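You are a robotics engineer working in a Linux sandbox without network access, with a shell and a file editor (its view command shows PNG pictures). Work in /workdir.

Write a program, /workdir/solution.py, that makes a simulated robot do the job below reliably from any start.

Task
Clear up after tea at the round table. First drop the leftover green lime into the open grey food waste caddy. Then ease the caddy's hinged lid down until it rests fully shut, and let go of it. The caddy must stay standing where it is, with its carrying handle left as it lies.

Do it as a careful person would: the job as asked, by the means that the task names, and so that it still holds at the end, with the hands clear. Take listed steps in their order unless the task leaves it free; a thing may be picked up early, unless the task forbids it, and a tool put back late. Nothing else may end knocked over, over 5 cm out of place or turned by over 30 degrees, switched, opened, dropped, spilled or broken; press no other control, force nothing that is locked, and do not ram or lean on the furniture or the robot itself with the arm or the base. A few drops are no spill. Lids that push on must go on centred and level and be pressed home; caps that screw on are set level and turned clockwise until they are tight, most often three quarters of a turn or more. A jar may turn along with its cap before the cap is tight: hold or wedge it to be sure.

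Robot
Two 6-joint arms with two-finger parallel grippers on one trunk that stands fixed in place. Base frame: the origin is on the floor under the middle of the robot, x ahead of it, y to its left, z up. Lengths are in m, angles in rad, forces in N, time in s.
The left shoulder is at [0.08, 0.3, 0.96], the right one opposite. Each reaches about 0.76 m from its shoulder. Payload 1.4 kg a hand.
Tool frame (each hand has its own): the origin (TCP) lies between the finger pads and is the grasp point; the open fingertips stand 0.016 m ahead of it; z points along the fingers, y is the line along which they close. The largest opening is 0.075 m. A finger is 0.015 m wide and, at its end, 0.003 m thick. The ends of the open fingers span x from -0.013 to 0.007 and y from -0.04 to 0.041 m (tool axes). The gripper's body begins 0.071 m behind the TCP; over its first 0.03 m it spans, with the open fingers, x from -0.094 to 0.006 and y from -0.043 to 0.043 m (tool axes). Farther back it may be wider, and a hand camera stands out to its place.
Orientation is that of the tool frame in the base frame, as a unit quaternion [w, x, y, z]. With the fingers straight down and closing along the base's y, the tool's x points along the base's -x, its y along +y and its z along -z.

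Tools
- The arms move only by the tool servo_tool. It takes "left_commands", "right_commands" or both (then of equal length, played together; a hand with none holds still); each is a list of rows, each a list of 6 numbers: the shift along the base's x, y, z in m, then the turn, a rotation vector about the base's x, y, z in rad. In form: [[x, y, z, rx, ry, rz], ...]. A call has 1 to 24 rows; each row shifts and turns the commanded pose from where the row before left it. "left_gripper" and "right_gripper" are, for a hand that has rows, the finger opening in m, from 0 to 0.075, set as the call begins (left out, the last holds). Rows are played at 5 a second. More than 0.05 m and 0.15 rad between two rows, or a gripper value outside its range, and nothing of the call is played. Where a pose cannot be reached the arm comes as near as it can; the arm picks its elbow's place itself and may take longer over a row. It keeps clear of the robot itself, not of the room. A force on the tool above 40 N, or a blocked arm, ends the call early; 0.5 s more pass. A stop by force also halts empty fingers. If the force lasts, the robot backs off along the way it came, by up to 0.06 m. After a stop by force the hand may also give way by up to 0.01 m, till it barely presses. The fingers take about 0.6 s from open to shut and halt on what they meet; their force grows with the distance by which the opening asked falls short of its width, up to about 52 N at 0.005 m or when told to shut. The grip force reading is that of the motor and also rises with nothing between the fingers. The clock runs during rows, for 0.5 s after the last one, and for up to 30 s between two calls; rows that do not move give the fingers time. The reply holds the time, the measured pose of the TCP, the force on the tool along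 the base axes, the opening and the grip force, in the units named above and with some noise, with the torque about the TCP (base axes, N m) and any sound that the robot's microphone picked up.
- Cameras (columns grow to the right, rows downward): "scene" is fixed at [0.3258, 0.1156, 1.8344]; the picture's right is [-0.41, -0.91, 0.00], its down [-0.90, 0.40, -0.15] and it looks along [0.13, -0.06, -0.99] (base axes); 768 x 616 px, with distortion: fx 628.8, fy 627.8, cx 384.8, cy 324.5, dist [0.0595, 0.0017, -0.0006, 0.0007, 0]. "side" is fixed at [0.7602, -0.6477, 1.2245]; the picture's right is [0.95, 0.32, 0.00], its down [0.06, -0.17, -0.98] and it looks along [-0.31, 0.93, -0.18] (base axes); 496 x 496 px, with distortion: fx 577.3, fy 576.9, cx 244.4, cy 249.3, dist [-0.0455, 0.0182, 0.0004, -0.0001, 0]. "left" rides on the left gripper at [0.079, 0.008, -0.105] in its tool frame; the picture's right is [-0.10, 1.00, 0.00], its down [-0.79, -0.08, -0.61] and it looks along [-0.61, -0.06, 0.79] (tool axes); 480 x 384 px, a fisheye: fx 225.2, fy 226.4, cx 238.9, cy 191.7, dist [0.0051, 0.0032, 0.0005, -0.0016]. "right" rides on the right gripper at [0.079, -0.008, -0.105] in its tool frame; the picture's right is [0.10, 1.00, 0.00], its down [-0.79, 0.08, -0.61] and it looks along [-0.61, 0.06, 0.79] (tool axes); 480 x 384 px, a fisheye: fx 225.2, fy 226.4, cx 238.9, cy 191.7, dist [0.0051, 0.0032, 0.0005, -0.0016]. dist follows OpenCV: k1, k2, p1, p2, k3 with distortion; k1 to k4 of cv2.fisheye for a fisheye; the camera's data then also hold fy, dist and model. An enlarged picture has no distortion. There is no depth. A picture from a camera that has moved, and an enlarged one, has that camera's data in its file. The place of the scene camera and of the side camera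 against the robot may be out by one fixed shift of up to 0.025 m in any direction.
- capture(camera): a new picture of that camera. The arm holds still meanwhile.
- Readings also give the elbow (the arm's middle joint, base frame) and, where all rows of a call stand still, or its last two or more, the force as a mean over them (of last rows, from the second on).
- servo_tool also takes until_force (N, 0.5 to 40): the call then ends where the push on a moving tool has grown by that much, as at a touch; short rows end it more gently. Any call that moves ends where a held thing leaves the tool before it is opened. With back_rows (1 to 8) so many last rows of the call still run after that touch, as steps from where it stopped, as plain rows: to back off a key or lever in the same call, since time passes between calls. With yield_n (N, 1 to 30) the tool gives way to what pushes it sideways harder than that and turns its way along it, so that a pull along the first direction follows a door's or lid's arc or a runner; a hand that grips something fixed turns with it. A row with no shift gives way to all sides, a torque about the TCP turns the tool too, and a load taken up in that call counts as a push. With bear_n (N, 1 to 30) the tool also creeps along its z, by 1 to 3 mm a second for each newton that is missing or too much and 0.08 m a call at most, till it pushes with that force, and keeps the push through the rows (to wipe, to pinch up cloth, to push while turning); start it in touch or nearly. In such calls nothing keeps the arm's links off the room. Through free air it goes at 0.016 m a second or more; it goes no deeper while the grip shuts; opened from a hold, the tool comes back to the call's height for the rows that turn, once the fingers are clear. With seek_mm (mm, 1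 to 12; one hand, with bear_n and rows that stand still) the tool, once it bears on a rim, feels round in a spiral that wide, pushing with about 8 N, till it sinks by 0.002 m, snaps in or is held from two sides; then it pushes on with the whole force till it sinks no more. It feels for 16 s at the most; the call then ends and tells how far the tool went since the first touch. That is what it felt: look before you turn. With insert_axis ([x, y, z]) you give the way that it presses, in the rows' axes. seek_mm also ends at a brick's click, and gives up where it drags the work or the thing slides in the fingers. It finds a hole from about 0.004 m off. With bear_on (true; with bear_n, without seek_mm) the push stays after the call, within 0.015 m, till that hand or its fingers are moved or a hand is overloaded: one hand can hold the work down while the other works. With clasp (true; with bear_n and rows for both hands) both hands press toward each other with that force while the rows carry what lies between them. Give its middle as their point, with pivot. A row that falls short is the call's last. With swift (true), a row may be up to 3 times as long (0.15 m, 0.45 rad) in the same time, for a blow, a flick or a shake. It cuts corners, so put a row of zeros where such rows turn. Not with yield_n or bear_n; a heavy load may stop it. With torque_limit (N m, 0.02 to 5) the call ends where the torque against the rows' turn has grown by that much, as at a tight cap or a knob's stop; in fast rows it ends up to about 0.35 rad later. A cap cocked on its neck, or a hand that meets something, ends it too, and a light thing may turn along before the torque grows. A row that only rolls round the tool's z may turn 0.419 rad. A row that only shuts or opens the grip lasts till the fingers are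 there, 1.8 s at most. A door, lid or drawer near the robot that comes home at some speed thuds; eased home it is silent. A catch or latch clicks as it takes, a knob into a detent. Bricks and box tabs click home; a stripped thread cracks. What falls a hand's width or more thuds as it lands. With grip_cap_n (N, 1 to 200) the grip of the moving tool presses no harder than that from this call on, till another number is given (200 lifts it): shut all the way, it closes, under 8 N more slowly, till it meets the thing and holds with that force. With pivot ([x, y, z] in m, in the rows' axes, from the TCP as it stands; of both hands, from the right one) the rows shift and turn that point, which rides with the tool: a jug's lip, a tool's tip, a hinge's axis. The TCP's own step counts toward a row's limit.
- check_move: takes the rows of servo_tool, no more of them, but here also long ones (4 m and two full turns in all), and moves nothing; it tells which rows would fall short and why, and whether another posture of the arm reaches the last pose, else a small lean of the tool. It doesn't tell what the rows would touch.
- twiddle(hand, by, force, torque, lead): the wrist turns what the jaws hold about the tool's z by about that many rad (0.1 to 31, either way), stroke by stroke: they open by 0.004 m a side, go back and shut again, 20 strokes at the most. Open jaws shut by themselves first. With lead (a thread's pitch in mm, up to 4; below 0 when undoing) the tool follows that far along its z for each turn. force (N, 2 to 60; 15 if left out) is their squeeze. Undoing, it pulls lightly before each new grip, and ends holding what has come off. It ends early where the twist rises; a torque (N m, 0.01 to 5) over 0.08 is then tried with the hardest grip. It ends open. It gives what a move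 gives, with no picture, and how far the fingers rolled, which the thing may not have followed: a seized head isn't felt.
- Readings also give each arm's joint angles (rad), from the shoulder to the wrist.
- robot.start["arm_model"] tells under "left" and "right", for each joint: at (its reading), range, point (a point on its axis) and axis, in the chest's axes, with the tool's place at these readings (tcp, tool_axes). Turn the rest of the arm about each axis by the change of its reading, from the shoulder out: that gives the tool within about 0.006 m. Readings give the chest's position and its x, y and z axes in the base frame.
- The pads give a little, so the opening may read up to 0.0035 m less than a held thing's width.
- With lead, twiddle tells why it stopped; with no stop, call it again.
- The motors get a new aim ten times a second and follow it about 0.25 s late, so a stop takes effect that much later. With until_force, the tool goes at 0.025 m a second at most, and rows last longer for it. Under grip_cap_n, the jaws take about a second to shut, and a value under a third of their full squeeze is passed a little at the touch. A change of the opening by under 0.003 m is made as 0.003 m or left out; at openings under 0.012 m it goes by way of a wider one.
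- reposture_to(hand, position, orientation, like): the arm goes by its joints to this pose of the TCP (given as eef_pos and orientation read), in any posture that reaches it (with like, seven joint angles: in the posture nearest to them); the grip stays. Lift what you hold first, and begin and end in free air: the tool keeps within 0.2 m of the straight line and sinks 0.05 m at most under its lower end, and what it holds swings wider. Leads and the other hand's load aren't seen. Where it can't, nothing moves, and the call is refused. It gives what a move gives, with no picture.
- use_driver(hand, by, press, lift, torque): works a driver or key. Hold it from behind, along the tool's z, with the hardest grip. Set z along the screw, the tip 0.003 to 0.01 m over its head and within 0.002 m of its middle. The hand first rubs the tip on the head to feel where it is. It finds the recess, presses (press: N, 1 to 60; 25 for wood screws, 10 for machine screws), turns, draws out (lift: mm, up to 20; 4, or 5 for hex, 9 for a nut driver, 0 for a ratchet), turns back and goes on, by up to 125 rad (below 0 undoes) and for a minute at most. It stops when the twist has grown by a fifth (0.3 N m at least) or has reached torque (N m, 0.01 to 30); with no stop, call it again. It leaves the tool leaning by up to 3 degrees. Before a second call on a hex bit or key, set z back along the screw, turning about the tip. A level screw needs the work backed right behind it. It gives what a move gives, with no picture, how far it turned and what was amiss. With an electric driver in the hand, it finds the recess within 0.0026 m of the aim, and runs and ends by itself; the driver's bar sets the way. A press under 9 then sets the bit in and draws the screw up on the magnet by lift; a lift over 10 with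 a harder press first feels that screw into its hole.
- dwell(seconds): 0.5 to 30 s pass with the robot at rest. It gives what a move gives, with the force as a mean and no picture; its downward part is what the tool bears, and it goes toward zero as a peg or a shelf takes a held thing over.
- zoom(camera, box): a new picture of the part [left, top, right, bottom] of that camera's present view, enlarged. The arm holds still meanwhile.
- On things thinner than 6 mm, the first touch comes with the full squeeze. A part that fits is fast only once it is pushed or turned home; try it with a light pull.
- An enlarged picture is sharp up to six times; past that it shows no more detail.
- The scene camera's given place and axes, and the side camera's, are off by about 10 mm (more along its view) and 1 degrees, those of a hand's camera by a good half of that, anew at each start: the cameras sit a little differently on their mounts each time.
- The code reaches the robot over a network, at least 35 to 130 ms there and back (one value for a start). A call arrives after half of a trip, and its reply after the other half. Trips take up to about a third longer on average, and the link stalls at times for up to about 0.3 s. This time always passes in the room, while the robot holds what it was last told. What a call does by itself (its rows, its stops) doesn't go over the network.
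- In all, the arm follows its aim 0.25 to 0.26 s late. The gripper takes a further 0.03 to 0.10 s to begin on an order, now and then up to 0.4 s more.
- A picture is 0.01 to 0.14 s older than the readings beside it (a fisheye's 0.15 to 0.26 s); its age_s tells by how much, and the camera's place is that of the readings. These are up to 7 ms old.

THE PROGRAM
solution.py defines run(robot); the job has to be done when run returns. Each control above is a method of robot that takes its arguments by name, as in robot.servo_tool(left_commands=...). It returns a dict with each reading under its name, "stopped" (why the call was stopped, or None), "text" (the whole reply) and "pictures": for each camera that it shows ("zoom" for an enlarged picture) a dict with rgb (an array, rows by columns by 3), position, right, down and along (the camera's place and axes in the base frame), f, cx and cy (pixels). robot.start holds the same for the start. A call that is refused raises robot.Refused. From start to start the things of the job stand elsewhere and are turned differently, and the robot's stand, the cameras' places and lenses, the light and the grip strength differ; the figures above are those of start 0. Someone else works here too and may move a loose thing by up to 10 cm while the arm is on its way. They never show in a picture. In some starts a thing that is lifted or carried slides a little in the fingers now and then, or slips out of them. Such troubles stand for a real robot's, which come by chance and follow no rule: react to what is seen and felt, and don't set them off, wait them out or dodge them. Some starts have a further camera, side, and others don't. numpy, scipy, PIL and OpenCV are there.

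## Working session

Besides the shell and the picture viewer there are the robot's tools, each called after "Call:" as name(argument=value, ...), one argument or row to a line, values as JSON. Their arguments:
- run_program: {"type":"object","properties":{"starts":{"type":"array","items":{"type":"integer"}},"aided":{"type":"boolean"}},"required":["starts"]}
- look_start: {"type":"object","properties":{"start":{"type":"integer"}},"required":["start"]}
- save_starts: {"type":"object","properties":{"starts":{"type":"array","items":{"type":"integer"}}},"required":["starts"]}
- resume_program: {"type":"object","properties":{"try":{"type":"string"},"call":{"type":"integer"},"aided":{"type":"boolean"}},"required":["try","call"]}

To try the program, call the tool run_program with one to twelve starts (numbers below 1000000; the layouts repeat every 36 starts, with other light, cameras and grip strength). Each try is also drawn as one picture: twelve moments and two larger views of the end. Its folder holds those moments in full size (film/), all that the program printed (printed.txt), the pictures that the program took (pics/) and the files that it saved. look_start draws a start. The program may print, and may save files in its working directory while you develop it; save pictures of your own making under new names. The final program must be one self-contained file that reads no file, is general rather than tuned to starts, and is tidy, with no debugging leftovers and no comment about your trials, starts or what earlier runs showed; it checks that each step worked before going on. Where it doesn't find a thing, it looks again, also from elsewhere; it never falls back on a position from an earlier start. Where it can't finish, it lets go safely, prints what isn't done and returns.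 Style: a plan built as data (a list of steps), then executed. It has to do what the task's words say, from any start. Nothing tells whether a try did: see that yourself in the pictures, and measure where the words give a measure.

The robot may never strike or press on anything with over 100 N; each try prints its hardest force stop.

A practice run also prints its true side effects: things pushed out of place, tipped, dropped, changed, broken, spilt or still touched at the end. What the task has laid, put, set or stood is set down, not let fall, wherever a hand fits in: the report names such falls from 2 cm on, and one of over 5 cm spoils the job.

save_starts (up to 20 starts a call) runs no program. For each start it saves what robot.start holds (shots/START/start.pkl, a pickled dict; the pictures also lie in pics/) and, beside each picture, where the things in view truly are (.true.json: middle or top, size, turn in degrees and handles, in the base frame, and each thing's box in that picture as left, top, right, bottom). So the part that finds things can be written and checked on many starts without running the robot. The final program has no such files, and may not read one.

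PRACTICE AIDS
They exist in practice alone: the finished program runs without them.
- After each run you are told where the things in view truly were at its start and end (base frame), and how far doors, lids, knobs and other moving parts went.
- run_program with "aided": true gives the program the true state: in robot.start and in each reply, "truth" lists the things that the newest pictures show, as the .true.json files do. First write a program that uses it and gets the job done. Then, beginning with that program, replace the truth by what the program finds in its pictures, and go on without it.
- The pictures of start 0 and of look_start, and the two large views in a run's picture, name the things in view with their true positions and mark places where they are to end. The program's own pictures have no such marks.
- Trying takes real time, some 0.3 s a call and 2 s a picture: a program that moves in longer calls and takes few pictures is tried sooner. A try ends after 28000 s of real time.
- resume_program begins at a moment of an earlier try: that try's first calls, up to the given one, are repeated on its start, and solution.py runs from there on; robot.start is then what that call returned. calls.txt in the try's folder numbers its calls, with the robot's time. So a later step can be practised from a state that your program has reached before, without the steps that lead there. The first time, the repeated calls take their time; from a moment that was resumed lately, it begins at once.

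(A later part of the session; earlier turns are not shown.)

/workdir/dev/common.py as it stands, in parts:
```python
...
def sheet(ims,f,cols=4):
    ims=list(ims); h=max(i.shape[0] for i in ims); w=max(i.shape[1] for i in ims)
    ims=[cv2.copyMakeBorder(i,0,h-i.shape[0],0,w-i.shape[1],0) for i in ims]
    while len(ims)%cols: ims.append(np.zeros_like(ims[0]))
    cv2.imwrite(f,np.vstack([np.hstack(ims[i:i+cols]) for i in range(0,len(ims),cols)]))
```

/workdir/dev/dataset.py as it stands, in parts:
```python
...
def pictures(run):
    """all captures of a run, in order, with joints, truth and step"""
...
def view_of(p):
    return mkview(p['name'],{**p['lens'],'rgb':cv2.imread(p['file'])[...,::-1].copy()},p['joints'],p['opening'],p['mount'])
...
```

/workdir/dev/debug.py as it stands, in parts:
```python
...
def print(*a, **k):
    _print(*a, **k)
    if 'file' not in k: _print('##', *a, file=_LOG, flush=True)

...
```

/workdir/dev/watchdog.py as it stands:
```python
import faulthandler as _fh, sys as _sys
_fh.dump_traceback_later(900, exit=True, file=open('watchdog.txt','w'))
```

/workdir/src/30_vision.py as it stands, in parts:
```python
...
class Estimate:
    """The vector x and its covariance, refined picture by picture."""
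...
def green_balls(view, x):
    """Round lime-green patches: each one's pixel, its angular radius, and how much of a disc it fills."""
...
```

```bash
cd /workdir; cat src/50_job.py src/60_steps.py
```

```text
# ---------------------------------------------------------------- looking and moving

GRIP_FORCE, LIME_WIDTHS = 25, (0.034, 0.064)
REST_SHIFT = np.array([-0.04, 0.05, 0.0])
PRESS_FORCES = (5, 7, 9, 12, 15, 19, 24)
# Places for a hand's camera and what it looks at, in the caddy's frame.
HIGH_LOOKOUTS = [([-0.24, y, 0.54], [0, 0, 0.15]) for y in (0.25, -0.25)]
LIME_LOOKOUTS = [([0, -0.01, 0.36], [0, 0, 0])] + [
    ([0.25 * x, 0.28 * y, 0.3], [0.2 * x, 0.2 * y, 0]) for x, y in [(-1, 0), (0, 1), (1, 0), (0, -1)]]


def tool_rows(hand, joints):
    """The tool's shifts and turns from each set of joint angles to the next."""
    places, axes = forward(hand, joints)
    return np.hstack([np.diff(places, axis=0), turn_between(axes[:-1], axes[1:])])


def row_sizes(rows, step):
    return np.maximum(np.linalg.norm(rows[:, :3], axis=1), np.linalg.norm(rows[:, 3:], axis=1) / 3.6) / step


class Job:
    """The robot, and what is known so far."""

    def __init__(self, robot):
        self.robot, self.reading, self.estimate = robot, robot.start, Estimate()
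        self.last_look = {hand: read_joints(robot.start, hand) for hand in HANDS}
        self.rest, self.mounts, self.cups = {}, {}, []
        for hand, side in HANDS.items():
            place, axes = forward(hand, read_joints(robot.start, hand))
            self.rest[hand] = inverse(hand, place + REST_SHIFT * [1, side, 1], axes)[0]
        self.lime_lies = self.carrying = self.lid_in_hand = self.clicked = False
        self.mishaps = dict.fromkeys(HANDS, 0)
        self.drag = {hand: np.zeros(6) for hand in HANDS}
        self.hand = self.grasp = self.hold = None

    @property
    def x(self):
        return self.estimate.x

    def call(self, control, **arguments):
        reply = control(**arguments)
        self.reading = {**self.reading, **reply}
        self.clicked = self.clicked or "click" in str(reply.get("heard"))
        return self.reading

    def joints(self, hand):
        return read_joints(self.reading, hand) + self.x[SLACK[hand]]

    def opening(self, hand):
        return self.reading[hand + "_opening"]

    def holds_lime(self):
        return LIME_WIDTHS[0] < self.opening(self.hand) < LIME_WIDTHS[1]

    def look(self, camera):
        self.call(self.robot.dwell, seconds=0.5)
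        reply = self.call(self.robot.capture, camera=camera)
        for hand in HANDS:
            self.estimate.arm_moved(hand, read_joints(reply, hand) - self.last_look[hand])
            self.last_look[hand] = read_joints(reply, hand)
        if camera in HANDS:
            self.mounts.setdefault(camera, hand_mount(reply, camera))
        return View(camera, reply, self.mounts.get(camera))

    def measure(self, hand, lids=None):
        """Measure a hand against the caddy, from above and with its own camera, and tell whether either worked."""
        above = self.look("scene")
        self.estimate.spot_caddy(above, lids, anywhere=False)
        fingers_seen = self.estimate.check_fingers(above, hand)
        return self.estimate.check_caddy(self.look(hand)) or fingers_seen

    def tie_in(self, view):
        """Correct a hand's place by what the overhead camera shows: its fingers, and a lime that it sees too."""
        above = self.look("scene")
        self.estimate.check_fingers(above, view.name)
        if self.estimate.spot_lime(above):
            self.estimate.spot_lime(view, unmoved=True)

    def caddy_stayed(self):
        """Search for the caddy anew from above, and tell whether it still stands about where it did."""
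        before = self.x.copy()
        self.estimate.spot_caddy(self.look("scene"))
        return caddy_shift(before, self.x) < 0.015

    def look_around(self, spot, lookouts):
        """Look from above, then with a hand's camera from each lookout, until spot finds its thing."""
        if spot(self.look("scene")):
            return True
        for eye, target in lookouts:
            try:
                hand, lookout = self.choose(lambda planner: planner.lookout(eye, np.array(target)))
                self.take_over(hand)
                self.travel(hand, lookout_pose(hand, self.x, lookout))
            except Failed:
                continue
            if spot(self.look(hand)) or spot(self.look("scene")):
                return True
        return False

    def planner(self, hand, other_at_rest=False):
        other = next(name for name in HANDS if name != hand)
        q = self.rest[other] + self.x[SLACK[other]] if other_at_rest else self.joints(other)
        return Planner(hand, self.joints(hand), self.estimate, self.cups, arm_balls(other, q, FULLY_OPEN), self.lime_lies)

    def plans(self, plan):
        """The merit and the parameters of doing something, for each hand that can."""
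        plans = {hand: plan(self.planner(hand, other_at_rest=True)) for hand in HANDS}
        return {hand: plans[hand] for hand in HANDS if np.isfinite(plans[hand][0])}

    def choose(self, plan):
        """The hand that does something best, and its parameters. The one in use is preferred, till it fails."""
        plans = self.plans(plan)
        if not plans:
            raise Failed("neither hand gets there without touching something")
        hand = max(plans, key=lambda name: plans[name][0] + 0.2 * (name == self.hand) - 0.15 * self.mishaps[name])
        return hand, plans[hand][1]

    def take_over(self, hand):
        """Make this the hand in use; the other one goes back to rest."""
        if self.hand not in (None, hand):
            self.travel(self.hand, forward(self.hand, self.rest[self.hand] + self.x[SLACK[self.hand]]))
        self.hand = hand

    def send(self, hand, rows):
        """Play rows, end at rest, and see that nothing stopped the arm and that it has kept its load."""
        rows = np.vstack([rows, np.zeros(6)])
        for call in np.array_split(rows, (len(rows) + 23) // 24):
            self.call(self.robot.servo_tool, **{hand + "_commands": call.tolist()})
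            if self.carrying and not self.holds_lime():
                raise Failed("the lime has slipped out")
            if self.reading["stopped"]:
                raise Failed(self.reading["stopped"])

    def play(self, hand, path, step):
        """Shift the commanded pose as along these joint angles, leading each joint by its friction."""
        fine = np.vstack([np.linspace(start, end, 30) for start, end in zip(path, path[1:])])
        work = np.cumsum(row_sizes(tool_rows(hand, fine), step) + 1e-9)
        marks = np.cumsum([0, 0.5] + [1] * int(work[-1]) + [0.5])
        joints = np.column_stack([np.interp(marks / marks[-1] * work[-1], np.append(0, work), q) for q in fine.T])
        drags = [self.drag[hand]]
        for change in np.diff(joints, axis=0):
            drags.append(np.clip(drags[-1] + 2 * change, -FRICTION, FRICTION))
        self.drag[hand], rows = drags[-1], tool_rows(hand, joints + drags)
        parts = np.ceil(row_sizes(rows, 0.041) + 1e-9).astype(int)
        self.send(hand, (rows / parts[:, None]).repeat(parts, 0))

    def push_down(self, hand, force):
        """With the fingertips in touch, load the soft joints until they press with this force, and unload them."""
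        q = read_joints(self.reading, hand)
        places, axes = forward(hand, q + 1e-4 * np.vstack([np.zeros(6), np.eye(6)]))
        heights = (places + axes @ FINGERTIP)[:, 2]
        give = (heights[0] - heights[1:]) / 1e-4 / STIFFNESS
        self.send(hand, tool_rows(hand, q + np.outer(np.interp(range(24), [0, 12, 15, 23], [0, force, force, 0]), give)))

    def miss(self, hand, joints):
        """How far the tool is from its pose at these read joint angles; a turn counts as a shift."""
        row = tool_rows(hand, np.array([read_joints(self.reading, hand), joints]))[0]
        return max(np.linalg.norm(row[:3]), 0.1 * np.linalg.norm(row[3:]))

    def move(self, hand, joints, step=0.035, within=0.02):
        """Go through these true joint angles, then correct until the tool is about that near the last."""
        path = np.atleast_2d(joints) - self.x[SLACK[hand]]
        self.play(hand, [read_joints(self.reading, hand), *path], step)
        for most in (0.05, 0.025, 0.025):
            if not within < self.miss(hand, path[-1]) < most:
                break
            now = read_joints(self.reading, hand)
            self.play(hand, [now, now + 0.8 * (path[-1] - now)], step)
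        if self.miss(hand, path[-1]) > within + 0.01:
            raise Failed(f"the {hand} arm did not get where it was sent")

    def follow(self, hand, poses, step=0.012, within=0.02):
        self.move(hand, inverse(hand, *poses)[0], step, within)

    def travel(self, hand, pose, within=0.02):
        self.move(hand, self.planner(hand).route(pose, self.opening(hand), self.carrying)[1:], within=within)

    def draw_back(self, hand, distance, rise=0.0, step=0.012):
        place, axes = forward(hand, self.joints(hand))
        self.follow(hand, (np.linspace(place, place - distance * axes[:, 2] + rise * UP, 4)[1:], axes), step)

    def set_jaws(self, hand, opening, rows=4):
        if abs(opening - self.opening(hand)) > 0.002:
            self.call(self.robot.servo_tool, grip_cap_n=GRIP_FORCE,
                      **{hand + "_commands": [[0.0] * 6] * rows, hand + "_gripper": opening})


# ---------------------------------------------------------------- the steps

def make_room(job):
    """Draw both hands back and outward, out of the way of the lid and of the overhead camera."""
    for hand in HANDS:
        job.move(hand, job.rest[hand] + job.x[SLACK[hand]])


def find_caddy(job):
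    """Find the caddy and the cups, and tie the hands' cameras in."""
    views = [job.look(hand) for hand in HANDS]
    for view in views:
        job.estimate.absorb(view, FingerOutline(view.name), 0.45)
    if not job.look_around(job.estimate.spot_caddy, HIGH_LOOKOUTS):
        raise Failed("the caddy is not in sight")
    for view in views:
        job.tie_in(view)
    for view in views:
        job.estimate.check_caddy(view, least=GOOD_MATCH)


def lime_is_inside(job):
    return beyond_rim(to_caddy(job.x, job.x[LIME])) < -0.02


def find_lime(job):
    job.lime_lies = job.look_around(job.estimate.spot_lime, LIME_LOOKOUTS)
    if not job.lime_lies:
        raise Failed("the lime is not in sight")


def lime_stayed(job):
    """Measure the lime with the hand's camera, and tell whether it still lies about where it did."""
    before, view = job.x[LIME], job.look(job.hand)
    job.tie_in(view)
    job.estimate.check_caddy(view)
    return job.estimate.spot_lime(view) and np.linalg.norm(job.x[LIME] - before) < 0.025


def approach_lime(job, hand, jaws):
    """Bring the open fingers to just short of the lime, measuring it on the way."""
    job.take_over(hand)
    job.travel(hand, grasp_pose(hand, job.x, job.grasp, STAND_OFF))
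    job.set_jaws(hand, jaws)
    if not lime_stayed(job) or not job.caddy_stayed():
        raise Failed("things are no longer where they were")
    job.follow(hand, grasp_pose(hand, job.x, job.grasp, np.array([STAND_OFF - 0.01, 0.04])), within=0.004)
    if not lime_stayed(job):
        raise Failed("the lime is no longer where it was")
    gaps = job.planner(hand).gaps(inverse(hand, *grasp_pose(hand, job.x, job.grasp))[0], jaws)
    if min(gap.min() for name, gap in gaps.items() if name not in ("table", "lime")) < -0.002:
        raise Failed("the hand has no room round the lime")


def grip_lime(job):
    job.set_jaws(job.hand, 0.0, rows=7)
    if not job.holds_lime():
        job.set_jaws(job.hand, FULLY_OPEN)
        raise Failed("the fingers missed the lime")
    job.carrying, job.lime_lies = True, False


def survey_table(job):
    if not job.carrying:
        job.caddy_stayed()
        job.cups = find_cups(job.look("scene"), job.x)
        find_lime(job)


def draw_lime_near(job):
    """Where only the fingertips get to the lime, draw it over the table to where the hand can take it."""
    if job.carrying or lime_is_inside(job) or job.plans(Planner.grasp):
        return
    hand, job.grasp = job.choose(Planner.pinch)
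    approach_lime(job, hand, PINCH_JAWS)
    backs = np.linspace(0.035, 0.0, 36)
    places, axes = grasp_pose(hand, job.x, job.grasp, backs)
    joints, room = inverse(hand, places + 0.01 * UP, axes)
    last = np.count_nonzero(room > 0.04) - 1
    if last < 0 or backs[last] > 0.01:
        raise Failed("the lime lies out of reach")
    job.move(hand, joints[:last + 1], step=0.006, within=0.005)
    job.follow(hand, (places[last] - 0.012 * UP, axes), step=0.005, within=0.05)
    grip_lime(job)
    places, axes = grasp_pose(hand, job.x, job.grasp, pull=np.linspace(0.02, PINCH_PULL, 5))
    job.follow(hand, (places + 0.008 * UP, axes))
    job.carrying = False
    job.set_jaws(hand, PINCH_JAWS)
    job.draw_back(hand, STAND_OFF)
    find_lime(job)


def pick_up_lime(job):
    if job.carrying or lime_is_inside(job):
        return
    hand, job.grasp = job.choose(Planner.fetch)
    approach_lime(job, hand, FULLY_OPEN)
    job.follow(hand, grasp_pose(hand, job.x, job.grasp, np.array([0.035, 0.0])), step=0.008, within=0.004)
    grip_lime(job)
    job.draw_back(hand, STAND_OFF, step=0.02)


def drop_lime(job):
    if not job.carrying:
        return
    merit, drop = job.planner(job.hand).drop()
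    if np.isinf(merit):
        raise Failed("the hand cannot get over the caddy")
    job.travel(job.hand, drop_pose(job.hand, job.x, drop), within=0.01)
    if not job.caddy_stayed():
        raise Failed("the caddy is no longer where it was")
    job.carrying = False
    job.set_jaws(job.hand, FULLY_OPEN, rows=7)


def check_lime(job):
    find_lime(job)
    if not lime_is_inside(job):
        raise Failed("the lime lies outside the caddy")
    job.lime_lies = False


def lid_is_down(job):
    """Look from above whether the lid stands open or lies on the caddy."""
    if not job.look_around(lambda view: job.estimate.spot_caddy(view, [LID_OPEN, LID_ON_CATCH]), HIGH_LOOKOUTS):
        raise Failed("the caddy is not in sight")
    return job.x[LID] < LID_LOW


def take_lid(job):
    """Put the jaws loosely round the edge of the open lid."""
    if job.hold is not None and lid_is_down(job):
        return
    hand, job.hold = job.choose(Planner.hold)
    job.take_over(hand)
    job.travel(hand, lid_pose(job.x, job.hold, job.x[LID], STAND_OFF))
    job.set_jaws(hand, FULLY_OPEN)
    if not job.caddy_stayed():
        raise Failed("the caddy is no longer where it was")
    seen = job.measure(hand)
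    job.follow(hand, lid_pose(job.x, job.hold, job.x[LID], np.array([STAND_OFF - 0.01, 0.045])), within=0.004)
    if not job.measure(hand) and not seen:
        raise Failed("the cameras do not show the hand at the lid")
    job.follow(hand, lid_pose(job.x, job.hold, job.x[LID], np.array([0.04, 0.0])), within=0.004)
    job.measure(hand)
    job.follow(hand, lid_pose(job.x, job.hold, job.x[LID]), within=0.003)
    job.set_jaws(hand, LID_JAWS)
    job.lid_in_hand = True


def lid_came_along(job):
    """Measure the hand with the lid taken to lie on its lower finger, and tell whether it does."""
    hand, q = job.hand, read_joints(job.reading, job.hand)

    def below_jaws(x):
        return np.array([jaw_angle(hand, x, q + x[SLACK[hand]]) - x[LID]])
    job.estimate.assume(LID, job.planner(hand).lid_on_finger(job.joints(hand), LID_JAWS), 10 * DEG)
    job.estimate.observe(below_jaws, below_jaws(job.x), [0.8 * DEG])
    job.measure(hand, [job.x[LID], LID_OPEN])
    return job.x[LID] < 90 * DEG


def ease_lid(job):
    """Tip the lid over, carry it down on the lower finger, and slide that out just above the rim."""
    if not job.lid_in_hand:
        return
    hand, angle = job.hand, job.x[LID]
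    for goal, step in [(60 * DEG, 0.008), (30 * DEG, 0.012), (LID_LOW, 0.008)]:
        job.follow(hand, lid_arc(hand, job.x, job.hold, job.joints(hand), np.linspace(angle, goal, 7)), step)
        angle = goal
        if not lid_came_along(job):
            raise Failed("the jaws have missed the lid")
    joints = inverse(hand, *lid_arc(hand, job.x, job.hold, job.joints(hand), np.linspace(angle, LID_ON_CATCH, 40)))[0]
    above_rim = job.planner(hand).gaps(joints, LID_JAWS)["body"].min(1) > 0.003
    job.move(hand, joints[:max(1, np.cumprod(above_rim).sum())], step=0.004, within=0.004)
    job.estimate.assume(LID, LID_ON_CATCH, 1.5 * DEG)
    job.lid_in_hand = False
    job.draw_back(hand, 0.05, rise=0.006, step=0.007)
    if not lid_is_down(job):
        raise Failed("the lid has stayed open")


def press_lid(job):
    """Press on the lid's front with shut fingers, harder and harder, until its catch clicks."""
    if job.clicked:
        return
    hand, press = job.choose(Planner.press)
    job.take_over(hand)
    job.set_jaws(hand, 0.0)
    job.travel(hand, press_pose(hand, job.x, press, 0.04))
    job.measure(hand)
    job.follow(hand, press_pose(hand, job.x, press, np.array([0.035, 0.0])), step=0.008)
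    for force in PRESS_FORCES:
        job.push_down(hand, force)
        if job.clicked:
            break
    job.draw_back(hand, 0.0, rise=0.05)
    if not job.clicked:
        raise Failed("the lid's catch did not click")


def clear_hands(job):
    job.take_over(None)
    if not lid_is_down(job):
        raise Failed("the lid does not look shut")


def let_go(job, for_good):
    """Free the hand after a step has failed.

    It keeps a lime that it holds, or at the very end puts it back. A lid that could fall is stood open again.
    """
    hand = job.hand
    if hand is None:
        return
    job.mishaps[hand] += 1
    job.carrying = job.carrying and job.holds_lime()
    if job.carrying and not for_good:
        return
    if job.carrying:
        job.travel(hand, grasp_pose(hand, job.x, job.grasp, STAND_OFF))
        job.follow(hand, grasp_pose(hand, job.x, job.grasp, np.array([0.04, 0.0])), step=0.008)
        job.carrying = False
        job.set_jaws(hand, FULLY_OPEN)
    if job.lid_in_hand:
        job.lid_in_hand, angle = False, jaw_angle(hand, job.x, job.joints(hand))
        job.estimate.assume(LID, LID_OPEN if angle > LID_LOW else LID_ON_CATCH, 2 * DEG)
        if angle > LID_LOW:
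            job.follow(hand, lid_pose(job.x, job.hold, np.linspace(angle, LID_OPEN, 12)))
    place, axes = forward(hand, job.joints(hand))
    joints = inverse(hand, place - np.array([[0.0], [0.05]]) * axes[:, 2], axes)[0]
    here, back = job.planner(hand).clearance(joints, job.opening(hand))
    if here < min(back, AMPLE_GAP):
        job.draw_back(hand, 0.05)
    if for_good:
        job.take_over(None)


# Each step: its name, what does it, and the step from which to begin again where it fails.
PLAN = [
    ("make room", make_room, make_room),
    ("find the caddy", find_caddy, find_caddy),
    ("find the lime and the cups", survey_table, survey_table),
    ("bring the lime within reach", draw_lime_near, survey_table),
    ("pick up the lime", pick_up_lime, survey_table),
    ("drop the lime into the caddy", drop_lime, survey_table),
    ("see that the lime is in the caddy", check_lime, survey_table),
    ("take the lid by its edge", take_lid, take_lid),
    ("ease the lid down", ease_lid, take_lid),
    ("press the lid home", press_lid, take_lid),
    ("take the hands clear", clear_hands, clear_hands),
]
MOST_TRIES = 6


def run(robot):
    job, steps = Job(robot), [step for _, step, _ in PLAN]
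    at, failures = 0, [0] * len(PLAN)
    for _ in range(MOST_TRIES * len(PLAN) ** 2):
        name, step, again_from = PLAN[at]
        try:
            step(job)
            at += 1
        except (Failed, robot.Refused) as trouble:
            print(f"Could not {name}: {trouble}.")
            failures[at] += 1
            try:
                let_go(job, for_good=failures[at] == MOST_TRIES)
            except (Failed, robot.Refused) as trouble:
                print(f"Could not get the hand clear: {trouble}.")
            if failures[at] == MOST_TRIES:
                break
            at = steps.index(again_from)
        if at == len(PLAN):
            print("The lime is in the caddy, and the lid is shut.")
            return
    print("Not done: " + "; ".join(name for name, _, _ in PLAN[at:]) + ".")
```

```bash
cd /workdir; ls runs/033_start125/pics | head -60; cat dev/dataset.py; cat dev/common.py; cat dev/ed.py; cat dev/build.sh
```

```text
000_left.json
000_left.png
000_right.json
000_right.png
000_scene.json
000_scene.png
000_side.json
000_side.png
004_left.json
004_left.png
006_right.json
006_right.png
009_scene.json
009_scene.png
011_scene.json
011_scene.png
013_scene.json
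013_scene.png
015_scene.json
015_scene.png
017_scene.json
017_scene.png
019_scene.json
019_scene.png
023_left.json
023_left.png
025_scene.json
025_scene.png
027_scene.json
027_scene.png
030_left.json
030_left.png
033_scene.json
033_scene.png
041_scene.json
041_scene.png
044_scene.json
044_scene.png
050_right.json
050_right.png
052_scene.json
052_scene.png
055_right.json
055_right.png
058_scene.json
058_scene.png
063_left.json
063_left.png
065_scene.json
065_scene.png
070_right.json
070_right.png
072_scene.json
072_scene.png
074_scene.json
074_scene.png
076_scene.json
076_scene.png
078_scene.json
078_scene.png
exec(open('/workdir/dev/common.py').read())
import re
def mkview(name,lens,joints,opening,mount):
    r={'pictures':{name:lens}}
    for h,sd in HANDS.items():
        q=joints[h]; r[h+'_joint angles']=[-sd*q[0],q[1],0,q[2],q[3],np.pi/2-sd*q[4],-sd*q[5]]; r[h+'_opening']=opening[h]
    return View(name,r,mount)
def pictures(run):
    """all captures of a run, in order, with joints, truth and step"""
    s=int(run.split('start')[1]); d0=load(s%36); tc=true_caddy(true_things(s%36)); mounts={h:hand_mount(d0,h) for h in HANDS}
    files=[f for f in sorted(glob.glob('/workdir/runs/%s/pics/[0-9]*.json'%run)) if not os.path.basename(f).startswith('000') and 'true' not in f]
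    out=[]; step=''; joints={h:read_joints(d0,h) for h in HANDS}; opening={h:0.075 for h in HANDS}; caddy=tc[:2]; lid=LID_OPEN
    for l in open('/workdir/runs/%s/log.txt'%run):
        if l.startswith('## step'): step=l.split()[-1]
        m=re.match(r'(\d+) t[\d.]+ (.*?) ([lr]) \[(.*?)\] op (\S+) Fz \S+ lid (\S+) (\[.*?\])? ?(\[.*?\])?',l)
        if not m: continue
        opening['left' if m[3]=='l' else 'right']=float(m[5])
        if m[2] not in ('left','right','scene'): continue
        f=files.pop(0); assert f.endswith(m[2]+'.json'),(f,l)
        if m[6]!='None': lid=float(m[6])*DEG
        if m[7] and abs(eval(m[7])[2]-0.819)<0.003: caddy=eval(m[7])[:2]
        lens={k:(np.array(v) if isinstance(v,list) else v) for k,v in json.load(open(f)).items()}; h=m[2]
        if h in HANDS:
            axes=lens_axes(lens)@mounts[h][1].T; joints[h]=inverse(h,lens['position']-axes@mounts[h][0],axes)[0]
        out.append(dict(n=int(m[1]),name=h,step=step,file=f[:-4]+'png',lens=lens,joints=dict(joints),opening=dict(opening),mount=mounts.get(h),lid=lid,caddy=np.r_[caddy,tc[2]]))
    return out
def view_of(p):
    return mkview(p['name'],{**p['lens'],'rgb':cv2.imread(p['file'])[...,::-1].copy()},p['joints'],p['opening'],p['mount'])
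RUNS=[os.path.basename(r) for r in sorted(glob.glob('/workdir/runs/0*_start*')) if (int(os.path.basename(r)[:3]) in (15,21,22,28,29))]
import sys,json,pickle,glob,os,time
import numpy as np,cv2
np.set_printoptions(precision=3,suppress=True,linewidth=170)
for _f in sorted(glob.glob('/workdir/src/[0-9]*.py')): exec(compile(open(_f).read(),_f,'exec'))
def true_things(s):
    T={}
    for f in glob.glob(f'/workdir/shots/{s}/pics/*.true.json'):
        for t in json.load(open(f))['things']: T[t['name']]=t
    return T
def load(s): return pickle.load(open(f'/workdir/shots/{s}/start.pkl','rb'))
def true_caddy(T):
    c=T['food waste caddy']; return np.array(c['centre'][:2]+[c['yaw']*DEG])
def wrap(a): return (a+np.pi)%(2*np.pi)-np.pi
def draw(view,x,outlines,scale=1,gamma=0.7):
    im=(255*(view.lens['rgb'][...,::-1]/255.)**gamma).astype('u1')
    im=cv2.resize(im,None,fx=scale,fy=scale,interpolation=cv2.INTER_CUBIC)
    for o in outlines:
        pl,al=o(view,x)
        if len(al):
            for u in view.project(x,pl(x)): cv2.circle(im,tuple(np.int32(((u+0.5)*scale-0.5)*8)),9,(0,255,0),-1,cv2.LINE_AA,3)
    return im
def sheet(ims,f,cols=4):
    ims=list(ims); h=max(i.shape[0] for i in ims); w=max(i.shape[1] for i in ims)
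    ims=[cv2.copyMakeBorder(i,0,h-i.shape[0],0,w-i.shape[1],0) for i in ims]
    while len(ims)%cols: ims.append(np.zeros_like(ims[0]))
    cv2.imwrite(f,np.vstack([np.hstack(ims[i:i+cols]) for i in range(0,len(ims),cols)]))
def sub(f, a, b):
    s = open(f).read(); assert s.count(a) == 1, (f, a, s.count(a)); open(f, 'w').write(s.replace(a, b))
def cut(f, a, z, b):
    s = open(f).read(); assert s.count(a) == 1, (f, a, s.count(a)); i = s.index(a); j = s.index(z, i); open(f, 'w').write(s[:i] + b + s[j:])
H, A, V, P, J, S = ['/workdir/src/%s.py' % n for n in ('10_head', '20_arm', '30_vision', '40_plan', '50_job', '60_steps')]
#!/bin/bash
cd /workdir
if [ "$1" = final ]; then cat src/[0-9]*.py > solution.py; else cat dev/watchdog.py src/[0-9]*.py dev/debug.py $1 > solution.py; fi
python -c "import ast;ast.parse(open('solution.py').read())"
```

```bash
cd /workdir; export OMP_NUM_THREADS=1 OPENBLAS_NUM_THREADS=1; cat > /tmp/v.py <<'E'
exec(open('/workdir/dev/dataset.py').read())
P=pictures('033_start125')
ims=[]
for p in P:
    if p['step'] in('check_lime',) and len(ims)<6 and (p['name']!='scene' or not ims):
        im=cv2.imread(p['file']); print(p['n'],p['file'])
        if p['name']=='scene': im=cv2.resize(im[100:400,300:675],(480,384))
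        ims.append(im)
sheet(ims,'/tmp/s.png',3)
E
timeout 100 python /tmp/v.py
```

```text
39 /workdir/runs/033_start125/pics/044_scene.png
43 /workdir/runs/033_start125/pics/050_right.png
48 /workdir/runs/033_start125/pics/055_right.png
54 /workdir/runs/033_start125/pics/063_left.png
60 /workdir/runs/033_start125/pics/070_right.png
135 /workdir/runs/033_start125/pics/153_right.png
```

View /tmp/s.png

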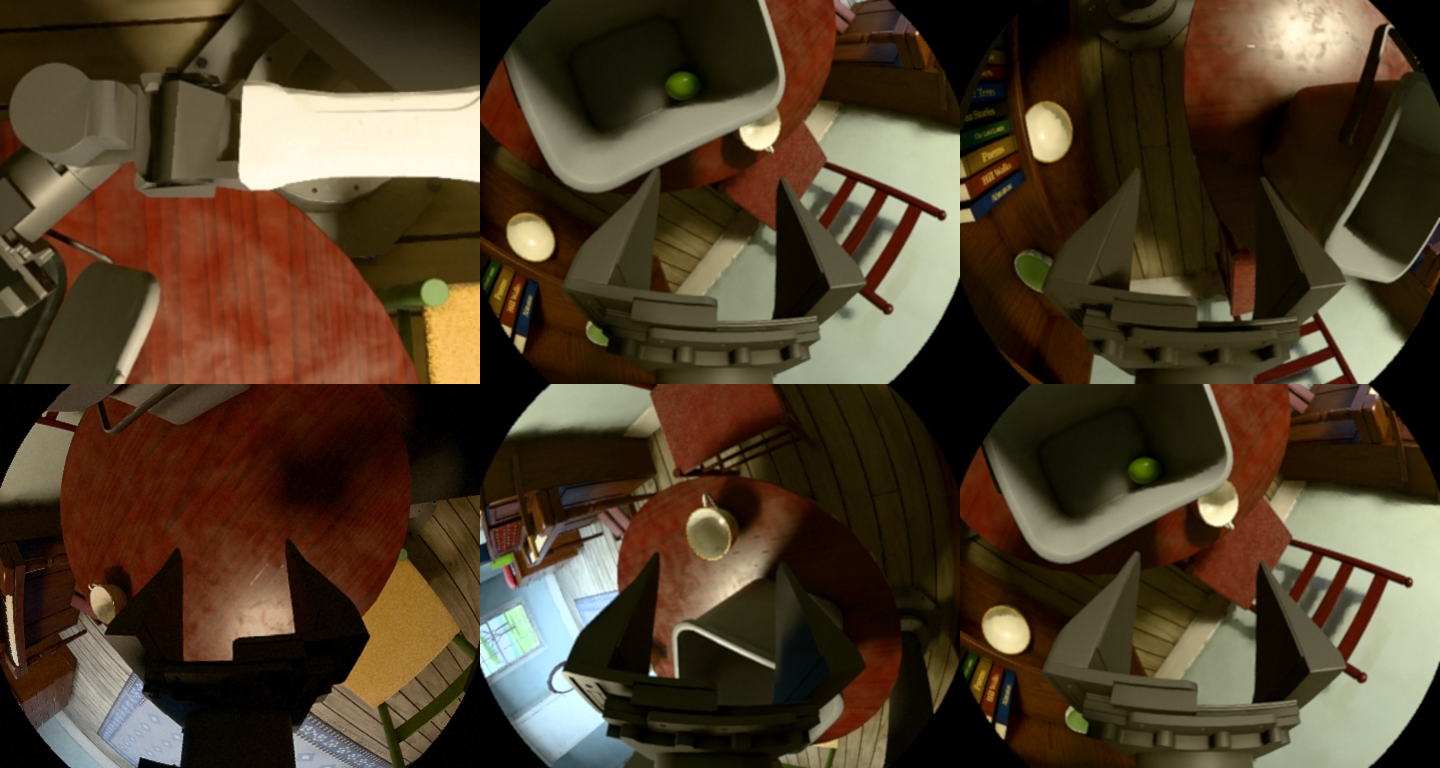

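```bash
cd /workdir; export OMP_NUM_THREADS=1 OPENBLAS_NUM_THREADS=1; cat > /tmp/v.py <<'E'
exec(open('/workdir/dev/dataset.py').read())
P=pictures('033_start125')
p=[p for p in P if p['n']==43][0]
v=view_of(p)
red, green, blue = np.moveaxis(v.rgb, 2, 0)
purity = (2 * green - red - blue) / (green + 8)
lit = (2 * green - red - blue > 30) & (green > 0.93 * red) & (blue < 0.66 * green)
im=cv2.imread(p['file'])
g=lambda a:cv2.cvtColor(np.uint8(np.clip(a*255,0,255)),cv2.COLOR_GRAY2BGR)
sheet([im,g(purity/1.5),g(lit*1.),g((purity>0.55)*1.)],'/tmp/s.png',2)
for y in range(66,108,3): print([tuple(int(c) for c in v.rgb[y,x]) for x in (170,185,192,202,212,220,230)])
print(green_balls(v,Estimate().x))
E
timeout 100 python /tmp/v.py; ls dev; cat dev/t_lime*.py | head -120
```

```text
[(23, 22, 6), (20, 19, 4), (15, 15, 2), (5, 6, 0), (4, 4, 0), (12, 12, 1), (22, 21, 3)]
[(23, 22, 6), (19, 19, 4), (12, 13, 2), (2, 6, 0), (3, 2, 0), (10, 11, 0), (19, 18, 2)]
[(24, 23, 7), (18, 18, 3), (9, 12, 0), (36, 51, 3), (5, 9, 0), (8, 8, 0), (18, 18, 1)]
[(24, 23, 7), (16, 16, 2), (34, 47, 3), (61, 86, 2), (29, 44, 3), (4, 5, 0), (16, 17, 1)]
[(24, 24, 7), (15, 16, 1), (58, 77, 1), (82, 107, 15), (34, 53, 0), (2, 4, 0), (15, 15, 1)]
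[(27, 25, 8), (21, 25, 0), (68, 90, 1), (89, 116, 13), (35, 56, 0), (3, 7, 0), (13, 14, 0)]
[(31, 29, 11), (31, 37, 1), (70, 91, 1), (80, 109, 2), (37, 57, 0), (7, 13, 1), (13, 13, 0)]
[(38, 36, 16), (33, 39, 4), (62, 82, 0), (76, 103, 1), (38, 57, 1), (7, 13, 0), (13, 12, 0)]
[(49, 46, 25), (34, 36, 6), (50, 67, 0), (69, 93, 2), (32, 48, 0), (5, 8, 0), (15, 14, 1)]
[(56, 53, 31), (35, 33, 9), (43, 56, 1), (54, 73, 2), (23, 35, 0), (5, 6, 0), (18, 16, 1)]
[(64, 60, 38), (37, 34, 13), (40, 46, 7), (33, 44, 0), (18, 24, 0), (11, 10, 0), (23, 21, 2)]
[(69, 65, 43), (37, 34, 13), (11, 12, 0), (27, 31, 4), (21, 20, 1), (22, 21, 2), (33, 30, 8)]
[(73, 69, 47), (40, 36, 15), (9, 8, 0), (20, 18, 3), (41, 37, 14), (54, 51, 28), (75, 70, 47)]
[(76, 71, 49), (45, 40, 18), (20, 18, 3), (43, 40, 18), (93, 89, 64), (120, 116, 92), (136, 131, 107)]
[(array([118.799, 334.593]), 0.047866670327946385, 0.668006326514219), (array([ 10.189, 276.325]), 0.06439577338525951, 0.4136725552493758), (array([210.43 ,  79.421]), 0.11291974563192282, 0.7509135674166632)]
a.png
b.png
base.py
build.sh
chk.py
common.py
dataset.py
debug.py
e1.py
e2.py
e3.py
e4.py
e5.py
e6.py
e7.py
e8.py
ed.py
finger3.pkl
finger4.pkl
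fitfinger.py
fitfinger3.py
fitfinger4.py
fits.py
fitsag.py
fitshape.py
kin.py
lib.py
mkfaults.py
mock.py
ov.py
ov2.py
refit.py
refit2.py
regress.py
rep.sh
replay.py
repsum.py
s0.png
s1.png
s2.png
scene_fit.pkl
sheet.py
summ.py
t_16.py
t_cand.py
t_cups.py
t_fing.py
t_fing2.py
t_fits.py
t_hand.py
t_lime.py
t_lime2.py
t_lime3.py
t_lime4.py
t_lime5.py
t_moved.py
t_ov.py
t_plan.py
t_probe.py
t_probe2.py
t_probe3.py
t_rest.py
t_scene.py
t_spot.py
t_thorough.py
t_unseen.py
tab.py
watchdog.py
x_faults.py
x_fing.py
x_grip.py
exec(open('/workdir/dev/common.py').read())
R={};crops=[]
for s in range(36):
    d=load(s); L=np.array(true_things(s)['lime']['centre'])+[0,0,0.003]
    for cam in [c for c in d['pictures'] if c!='side']:
        E=Estimate(); v=View(cam,d,hand_mount(d,cam) if cam in HANDS else None); eye=v.pose(E.x)[0]
        u=v.project(E.x,L); hit=False
        for pix,a,f in green_balls(v,E.x):
            ray=v.rays(E.x,pix); t=(0.747-eye[2])/ray[2]; P=eye+t*ray
            if np.linalg.norm(pix-u)<35: R.setdefault(cam,[]).append((a*np.linalg.norm(L-eye)*1000,f,np.linalg.norm(P-L)*1000)); hit=True
            elif t>0 and 0.012<a*t<0.04: print('false',s,cam,P,round(a*t,4),round(f,2))
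        if not hit and v.contains(u):
            c=cv2.copyMakeBorder(v.lens['rgb'],50,50,50,50,0)[int(u[1]):int(u[1])+100,int(u[0]):int(u[0])+100,::-1]
            crops.append(cv2.putText(cv2.resize(c,(150,150)),f'{s}{cam[:2]}',(2,12),0,0.45,(255,255,255)))
for c in R: print(c,len(R[c])); print(np.percentile(R[c],[0,10,50,90,100],axis=0).T)
sheet(crops,'dev/a.png',10)
exec(open('dev/common.py').read())
import re
from multiprocessing import Pool
base=load(0)
def one(d):
    out=[]; truth={}; L=None
    for l in open(d+'/log.txt'):
        m=re.match(r'(\d+) t[\d.]+ .*? lid (\S+) (\[.*?\])? ?(\[.*?\])?',l)
        if m:
            if m[4]: L=eval(m[4])
            truth[int(m[1])]=(m[2],L)
    s=int(d.split('start')[-1])%36; C=true_caddy(true_things(s))
    for f in sorted(glob.glob(d+'/pics/*.png')):
        n,cam=os.path.basename(f)[:-4].split('_')[:2]; n=int(n)
        if n==0 or cam=='side': continue
        lid,L=truth[max(k for k in truth if k<=max(n-1,2))]
        if lid!='108.0' or L is None: continue
        lens=json.load(open(f[:-3]+'json')); lens={k:(np.array(v) if isinstance(v,list) else v) for k,v in lens.items()}; lens['rgb']=cv2.imread(f)[...,::-1]
        v=View('scene',{**base,'pictures':{'scene':lens}}); E=Estimate(); E.x[CADDY]=C
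        for i in MOUNT['scene']: E.cov[i,i]=1e-12
        u=v.project(E.x,np.array(L)); ok=E.spot_lime(v); balls=green_balls(v,E.x)
        if not ok and not v.contains(u): continue
        err=np.linalg.norm(E.x[LIME]-L) if ok else -1
        c=v.project(E.x,E.x[LIME]) if ok else u; far=np.linalg.norm((E.x[LIME] if ok else L)-lens['position']); r=LIME_RADIUS/far*lens['f']
        k=40/max(r,8)*(1 if ok else 0.5); M=np.float32([[k,0,64-k*c[0]],[0,k,64-k*c[1]]])
        im=cv2.warpAffine((255*(lens['rgb'][...,::-1]/255.)**0.6).astype('u1'),M,(128,128))
        b=min(balls,key=lambda b:np.linalg.norm(b[0]-c)) if balls else (c,0,0)
        if ok: cv2.circle(im,tuple(np.int32(M@[*b[0],1])),int(b[1]*lens['f']*k),(255,0,255),1)
        cv2.putText(im,'%s %d%s %.2f'%(d.split('start')[-1],n,cam[0],b[2]),(1,10),0,0.38,(255,255,0),1)
        out.append((cam,ok,err,b[2],L[2],im))
    return out
if __name__=='__main__':
    R=sum(Pool(2).map(one,sum([sorted(glob.glob('runs/%s_start*'%a)) for a in sys.argv[1:]],[])),[])
    for sc in (True,False):
        Q=[r for r in R if (r[0]=='scene')==sc]; print('scene' if sc else 'hand',len(Q),'found',sum(r[1] for r in Q),'far off',sum(r[2]>0.05 for r in Q),'filled<0.78',sum(r[1] and r[3]<0.78 for r in Q))
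    hand=[r for r in R if r[0]!='scene']
    sel=[r for r in R if r[2]>0.05][:15]+[r for r in hand if not r[1]][:25]+sorted([r for r in hand if r[1]],key=lambda r:r[3])[:35]+sorted([r for r in R if r[0]=='scene' and r[1]],key=lambda r:r[3])[:15]
    sheet([r[5] for r in sel],'dev/a.png',15)
exec(open('dev/common.py').read())
import re
from multiprocessing import Pool
base=load(0)
def cands(v,x,C):
    out=[]; eye=v.pose(x)[0]
    for pixel,radius,filled in green_balls(v,x):
        ray=v.rays(x,pixel); far=(0.747-eye[2])/min(ray[2],-0.01); place=eye+far*ray
        ratio=radius*far/LIME_RADIUS
        if 0.2<place[0]<1 and abs(place[1])<0.5 and 0.4<ratio<1.4: out.append((pixel,radius,filled,ratio,place))
    return out
def crop(lens,c,r,text):
    k=30/max(r,6); M=np.float32([[k,0,64-k*c[0]],[0,k,64-k*c[1]]])
    im=cv2.warpAffine((255*(lens['rgb'][...,::-1]/255.)**0.7).astype('u1'),M,(128,128)); cv2.circle(im,(64,64),int(r*k),(255,0,255),1)
    for i,t in enumerate(text): cv2.putText(im,t,(1,10+112*i),0,0.38,(255,255,0),1)
    return im
def shots(s):
    d=load(s); T=true_things(s); L=np.array(T['lime']['centre']); out=[]
    for cam in ['scene','left','right']:
        E=Estimate(); v=View(cam,d,hand_mount(d,cam) if cam in HANDS else None); u=v.project(E.x,L)
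        for p,r,f,ra,pl in cands(v,E.x,None):
            if np.linalg.norm(p-u)>35: out.append((f,ra,crop(v.lens,p,r*v.lens['f'],['%d%s f%.2f r%.2f'%(s,cam[0],f,ra),'%.2f %.2f'%tuple(pl[:2])])))
    return out
def one(d):
    out=[]; truth={}; L=None
    for l in open(d+'/log.txt'):
        m=re.match(r'(\d+) t[\d.]+ .*? lid (\S+) (\[.*?\])? ?(\[.*?\])?',l)
        if m:
            if m[4]: L=eval(m[4])
            truth[int(m[1])]=(m[2],L)
    s=int(d.split('start')[-1])
    for f in sorted(glob.glob(d+'/pics/*.png')):
        n,cam=os.path.basename(f)[:-4].split('_')[:2]; n=int(n)
        if n==0 or cam=='side': continue
        lid,L=truth[max(k for k in truth if k<=max(n-1,2))]
        if L is None: continue
        lens=json.load(open(f[:-3]+'json')); lens={k:(np.array(v) if isinstance(v,list) else v) for k,v in lens.items()}; lens['rgb']=cv2.imread(f)[...,::-1]
        v=View('scene',{**base,'pictures':{'scene':lens}}); E=Estimate(); u=v.project(E.x,np.array(L))
        for p,r,fi,ra,pl in cands(v,E.x,None):
            if np.linalg.norm(p-u)>45 or L[2]>0.77: out.append((fi,ra,crop(lens,p,r*lens['f'],['%d/%d%s f%.2f r%.2f'%(s,n,cam[0],fi,ra),'%.2f %.2f z%.2f'%(*pl[:2],L[2])])))
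    return out
if __name__=='__main__':
    P_=Pool(2)
    R=sum(P_.map(shots,range(36)),[])+sum(P_.map(one,sum([sorted(glob.glob('runs/%s_start*'%a)) for a in sys.argv[1:]],[])),[])
    print(len(R),'whole',sum(f>0.55 and 0.78<r<1.25 for f,r,_ in R))
    sheet([r[2] for r in sorted(R,key=lambda r:-r[0])][:60],'dev/a.png',12)
exec(open('dev/t_lime3.py').read().split("def shots")[0])
def stats(v,p,r):
    yy,xx=np.mgrid[:v.rgb.shape[0],:v.rgb.shape[1]]; m=np.hypot(xx-p[0],yy-p[1])<r*v.lens['f']*0.9
    red,green,blue=v.rgb[m].T; viv=2*green-red-blue; k=(viv>np.minimum(0.55*(green+8),30))&(green>0.93*red)&(blue<0.66*green)
    return [np.percentile(green[k],90),np.percentile(viv[k],90),np.median((blue/(green+1))[k]),np.median((red/(green+1))[k]),np.median((viv/(green+8))[k])]
def one(d):
    out=[]; truth={}; L=None
    for l in open(d+'/log.txt'):
        m=re.match(r'(\d+) t[\d.]+ .*? lid (\S+) (\[.*?\])? ?(\[.*?\])?',l)
        if m:
            if m[4]: L=eval(m[4])
            truth[int(m[1])]=(m[2],L)
    s=int(d.split('start')[-1])
    for f in sorted(glob.glob(d+'/pics/*.png')):
        n,cam=os.path.basename(f)[:-4].split('_')[:2]; n=int(n)
        if cam=='side' or n==0: continue
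        lid,L=truth[max(k for k in truth if k<=max(n-1,2))]
        if L is None or L[2]>0.77: continue
        lens=json.load(open(f[:-3]+'json')); lens={k:(np.array(v) if isinstance(v,list) else v) for k,v in lens.items()}; lens['rgb']=cv2.imread(f)[...,::-1]
        v=View('scene',{**base,'pictures':{'scene':lens}}); E=Estimate(); u=v.project(E.x,np.array(L))
```

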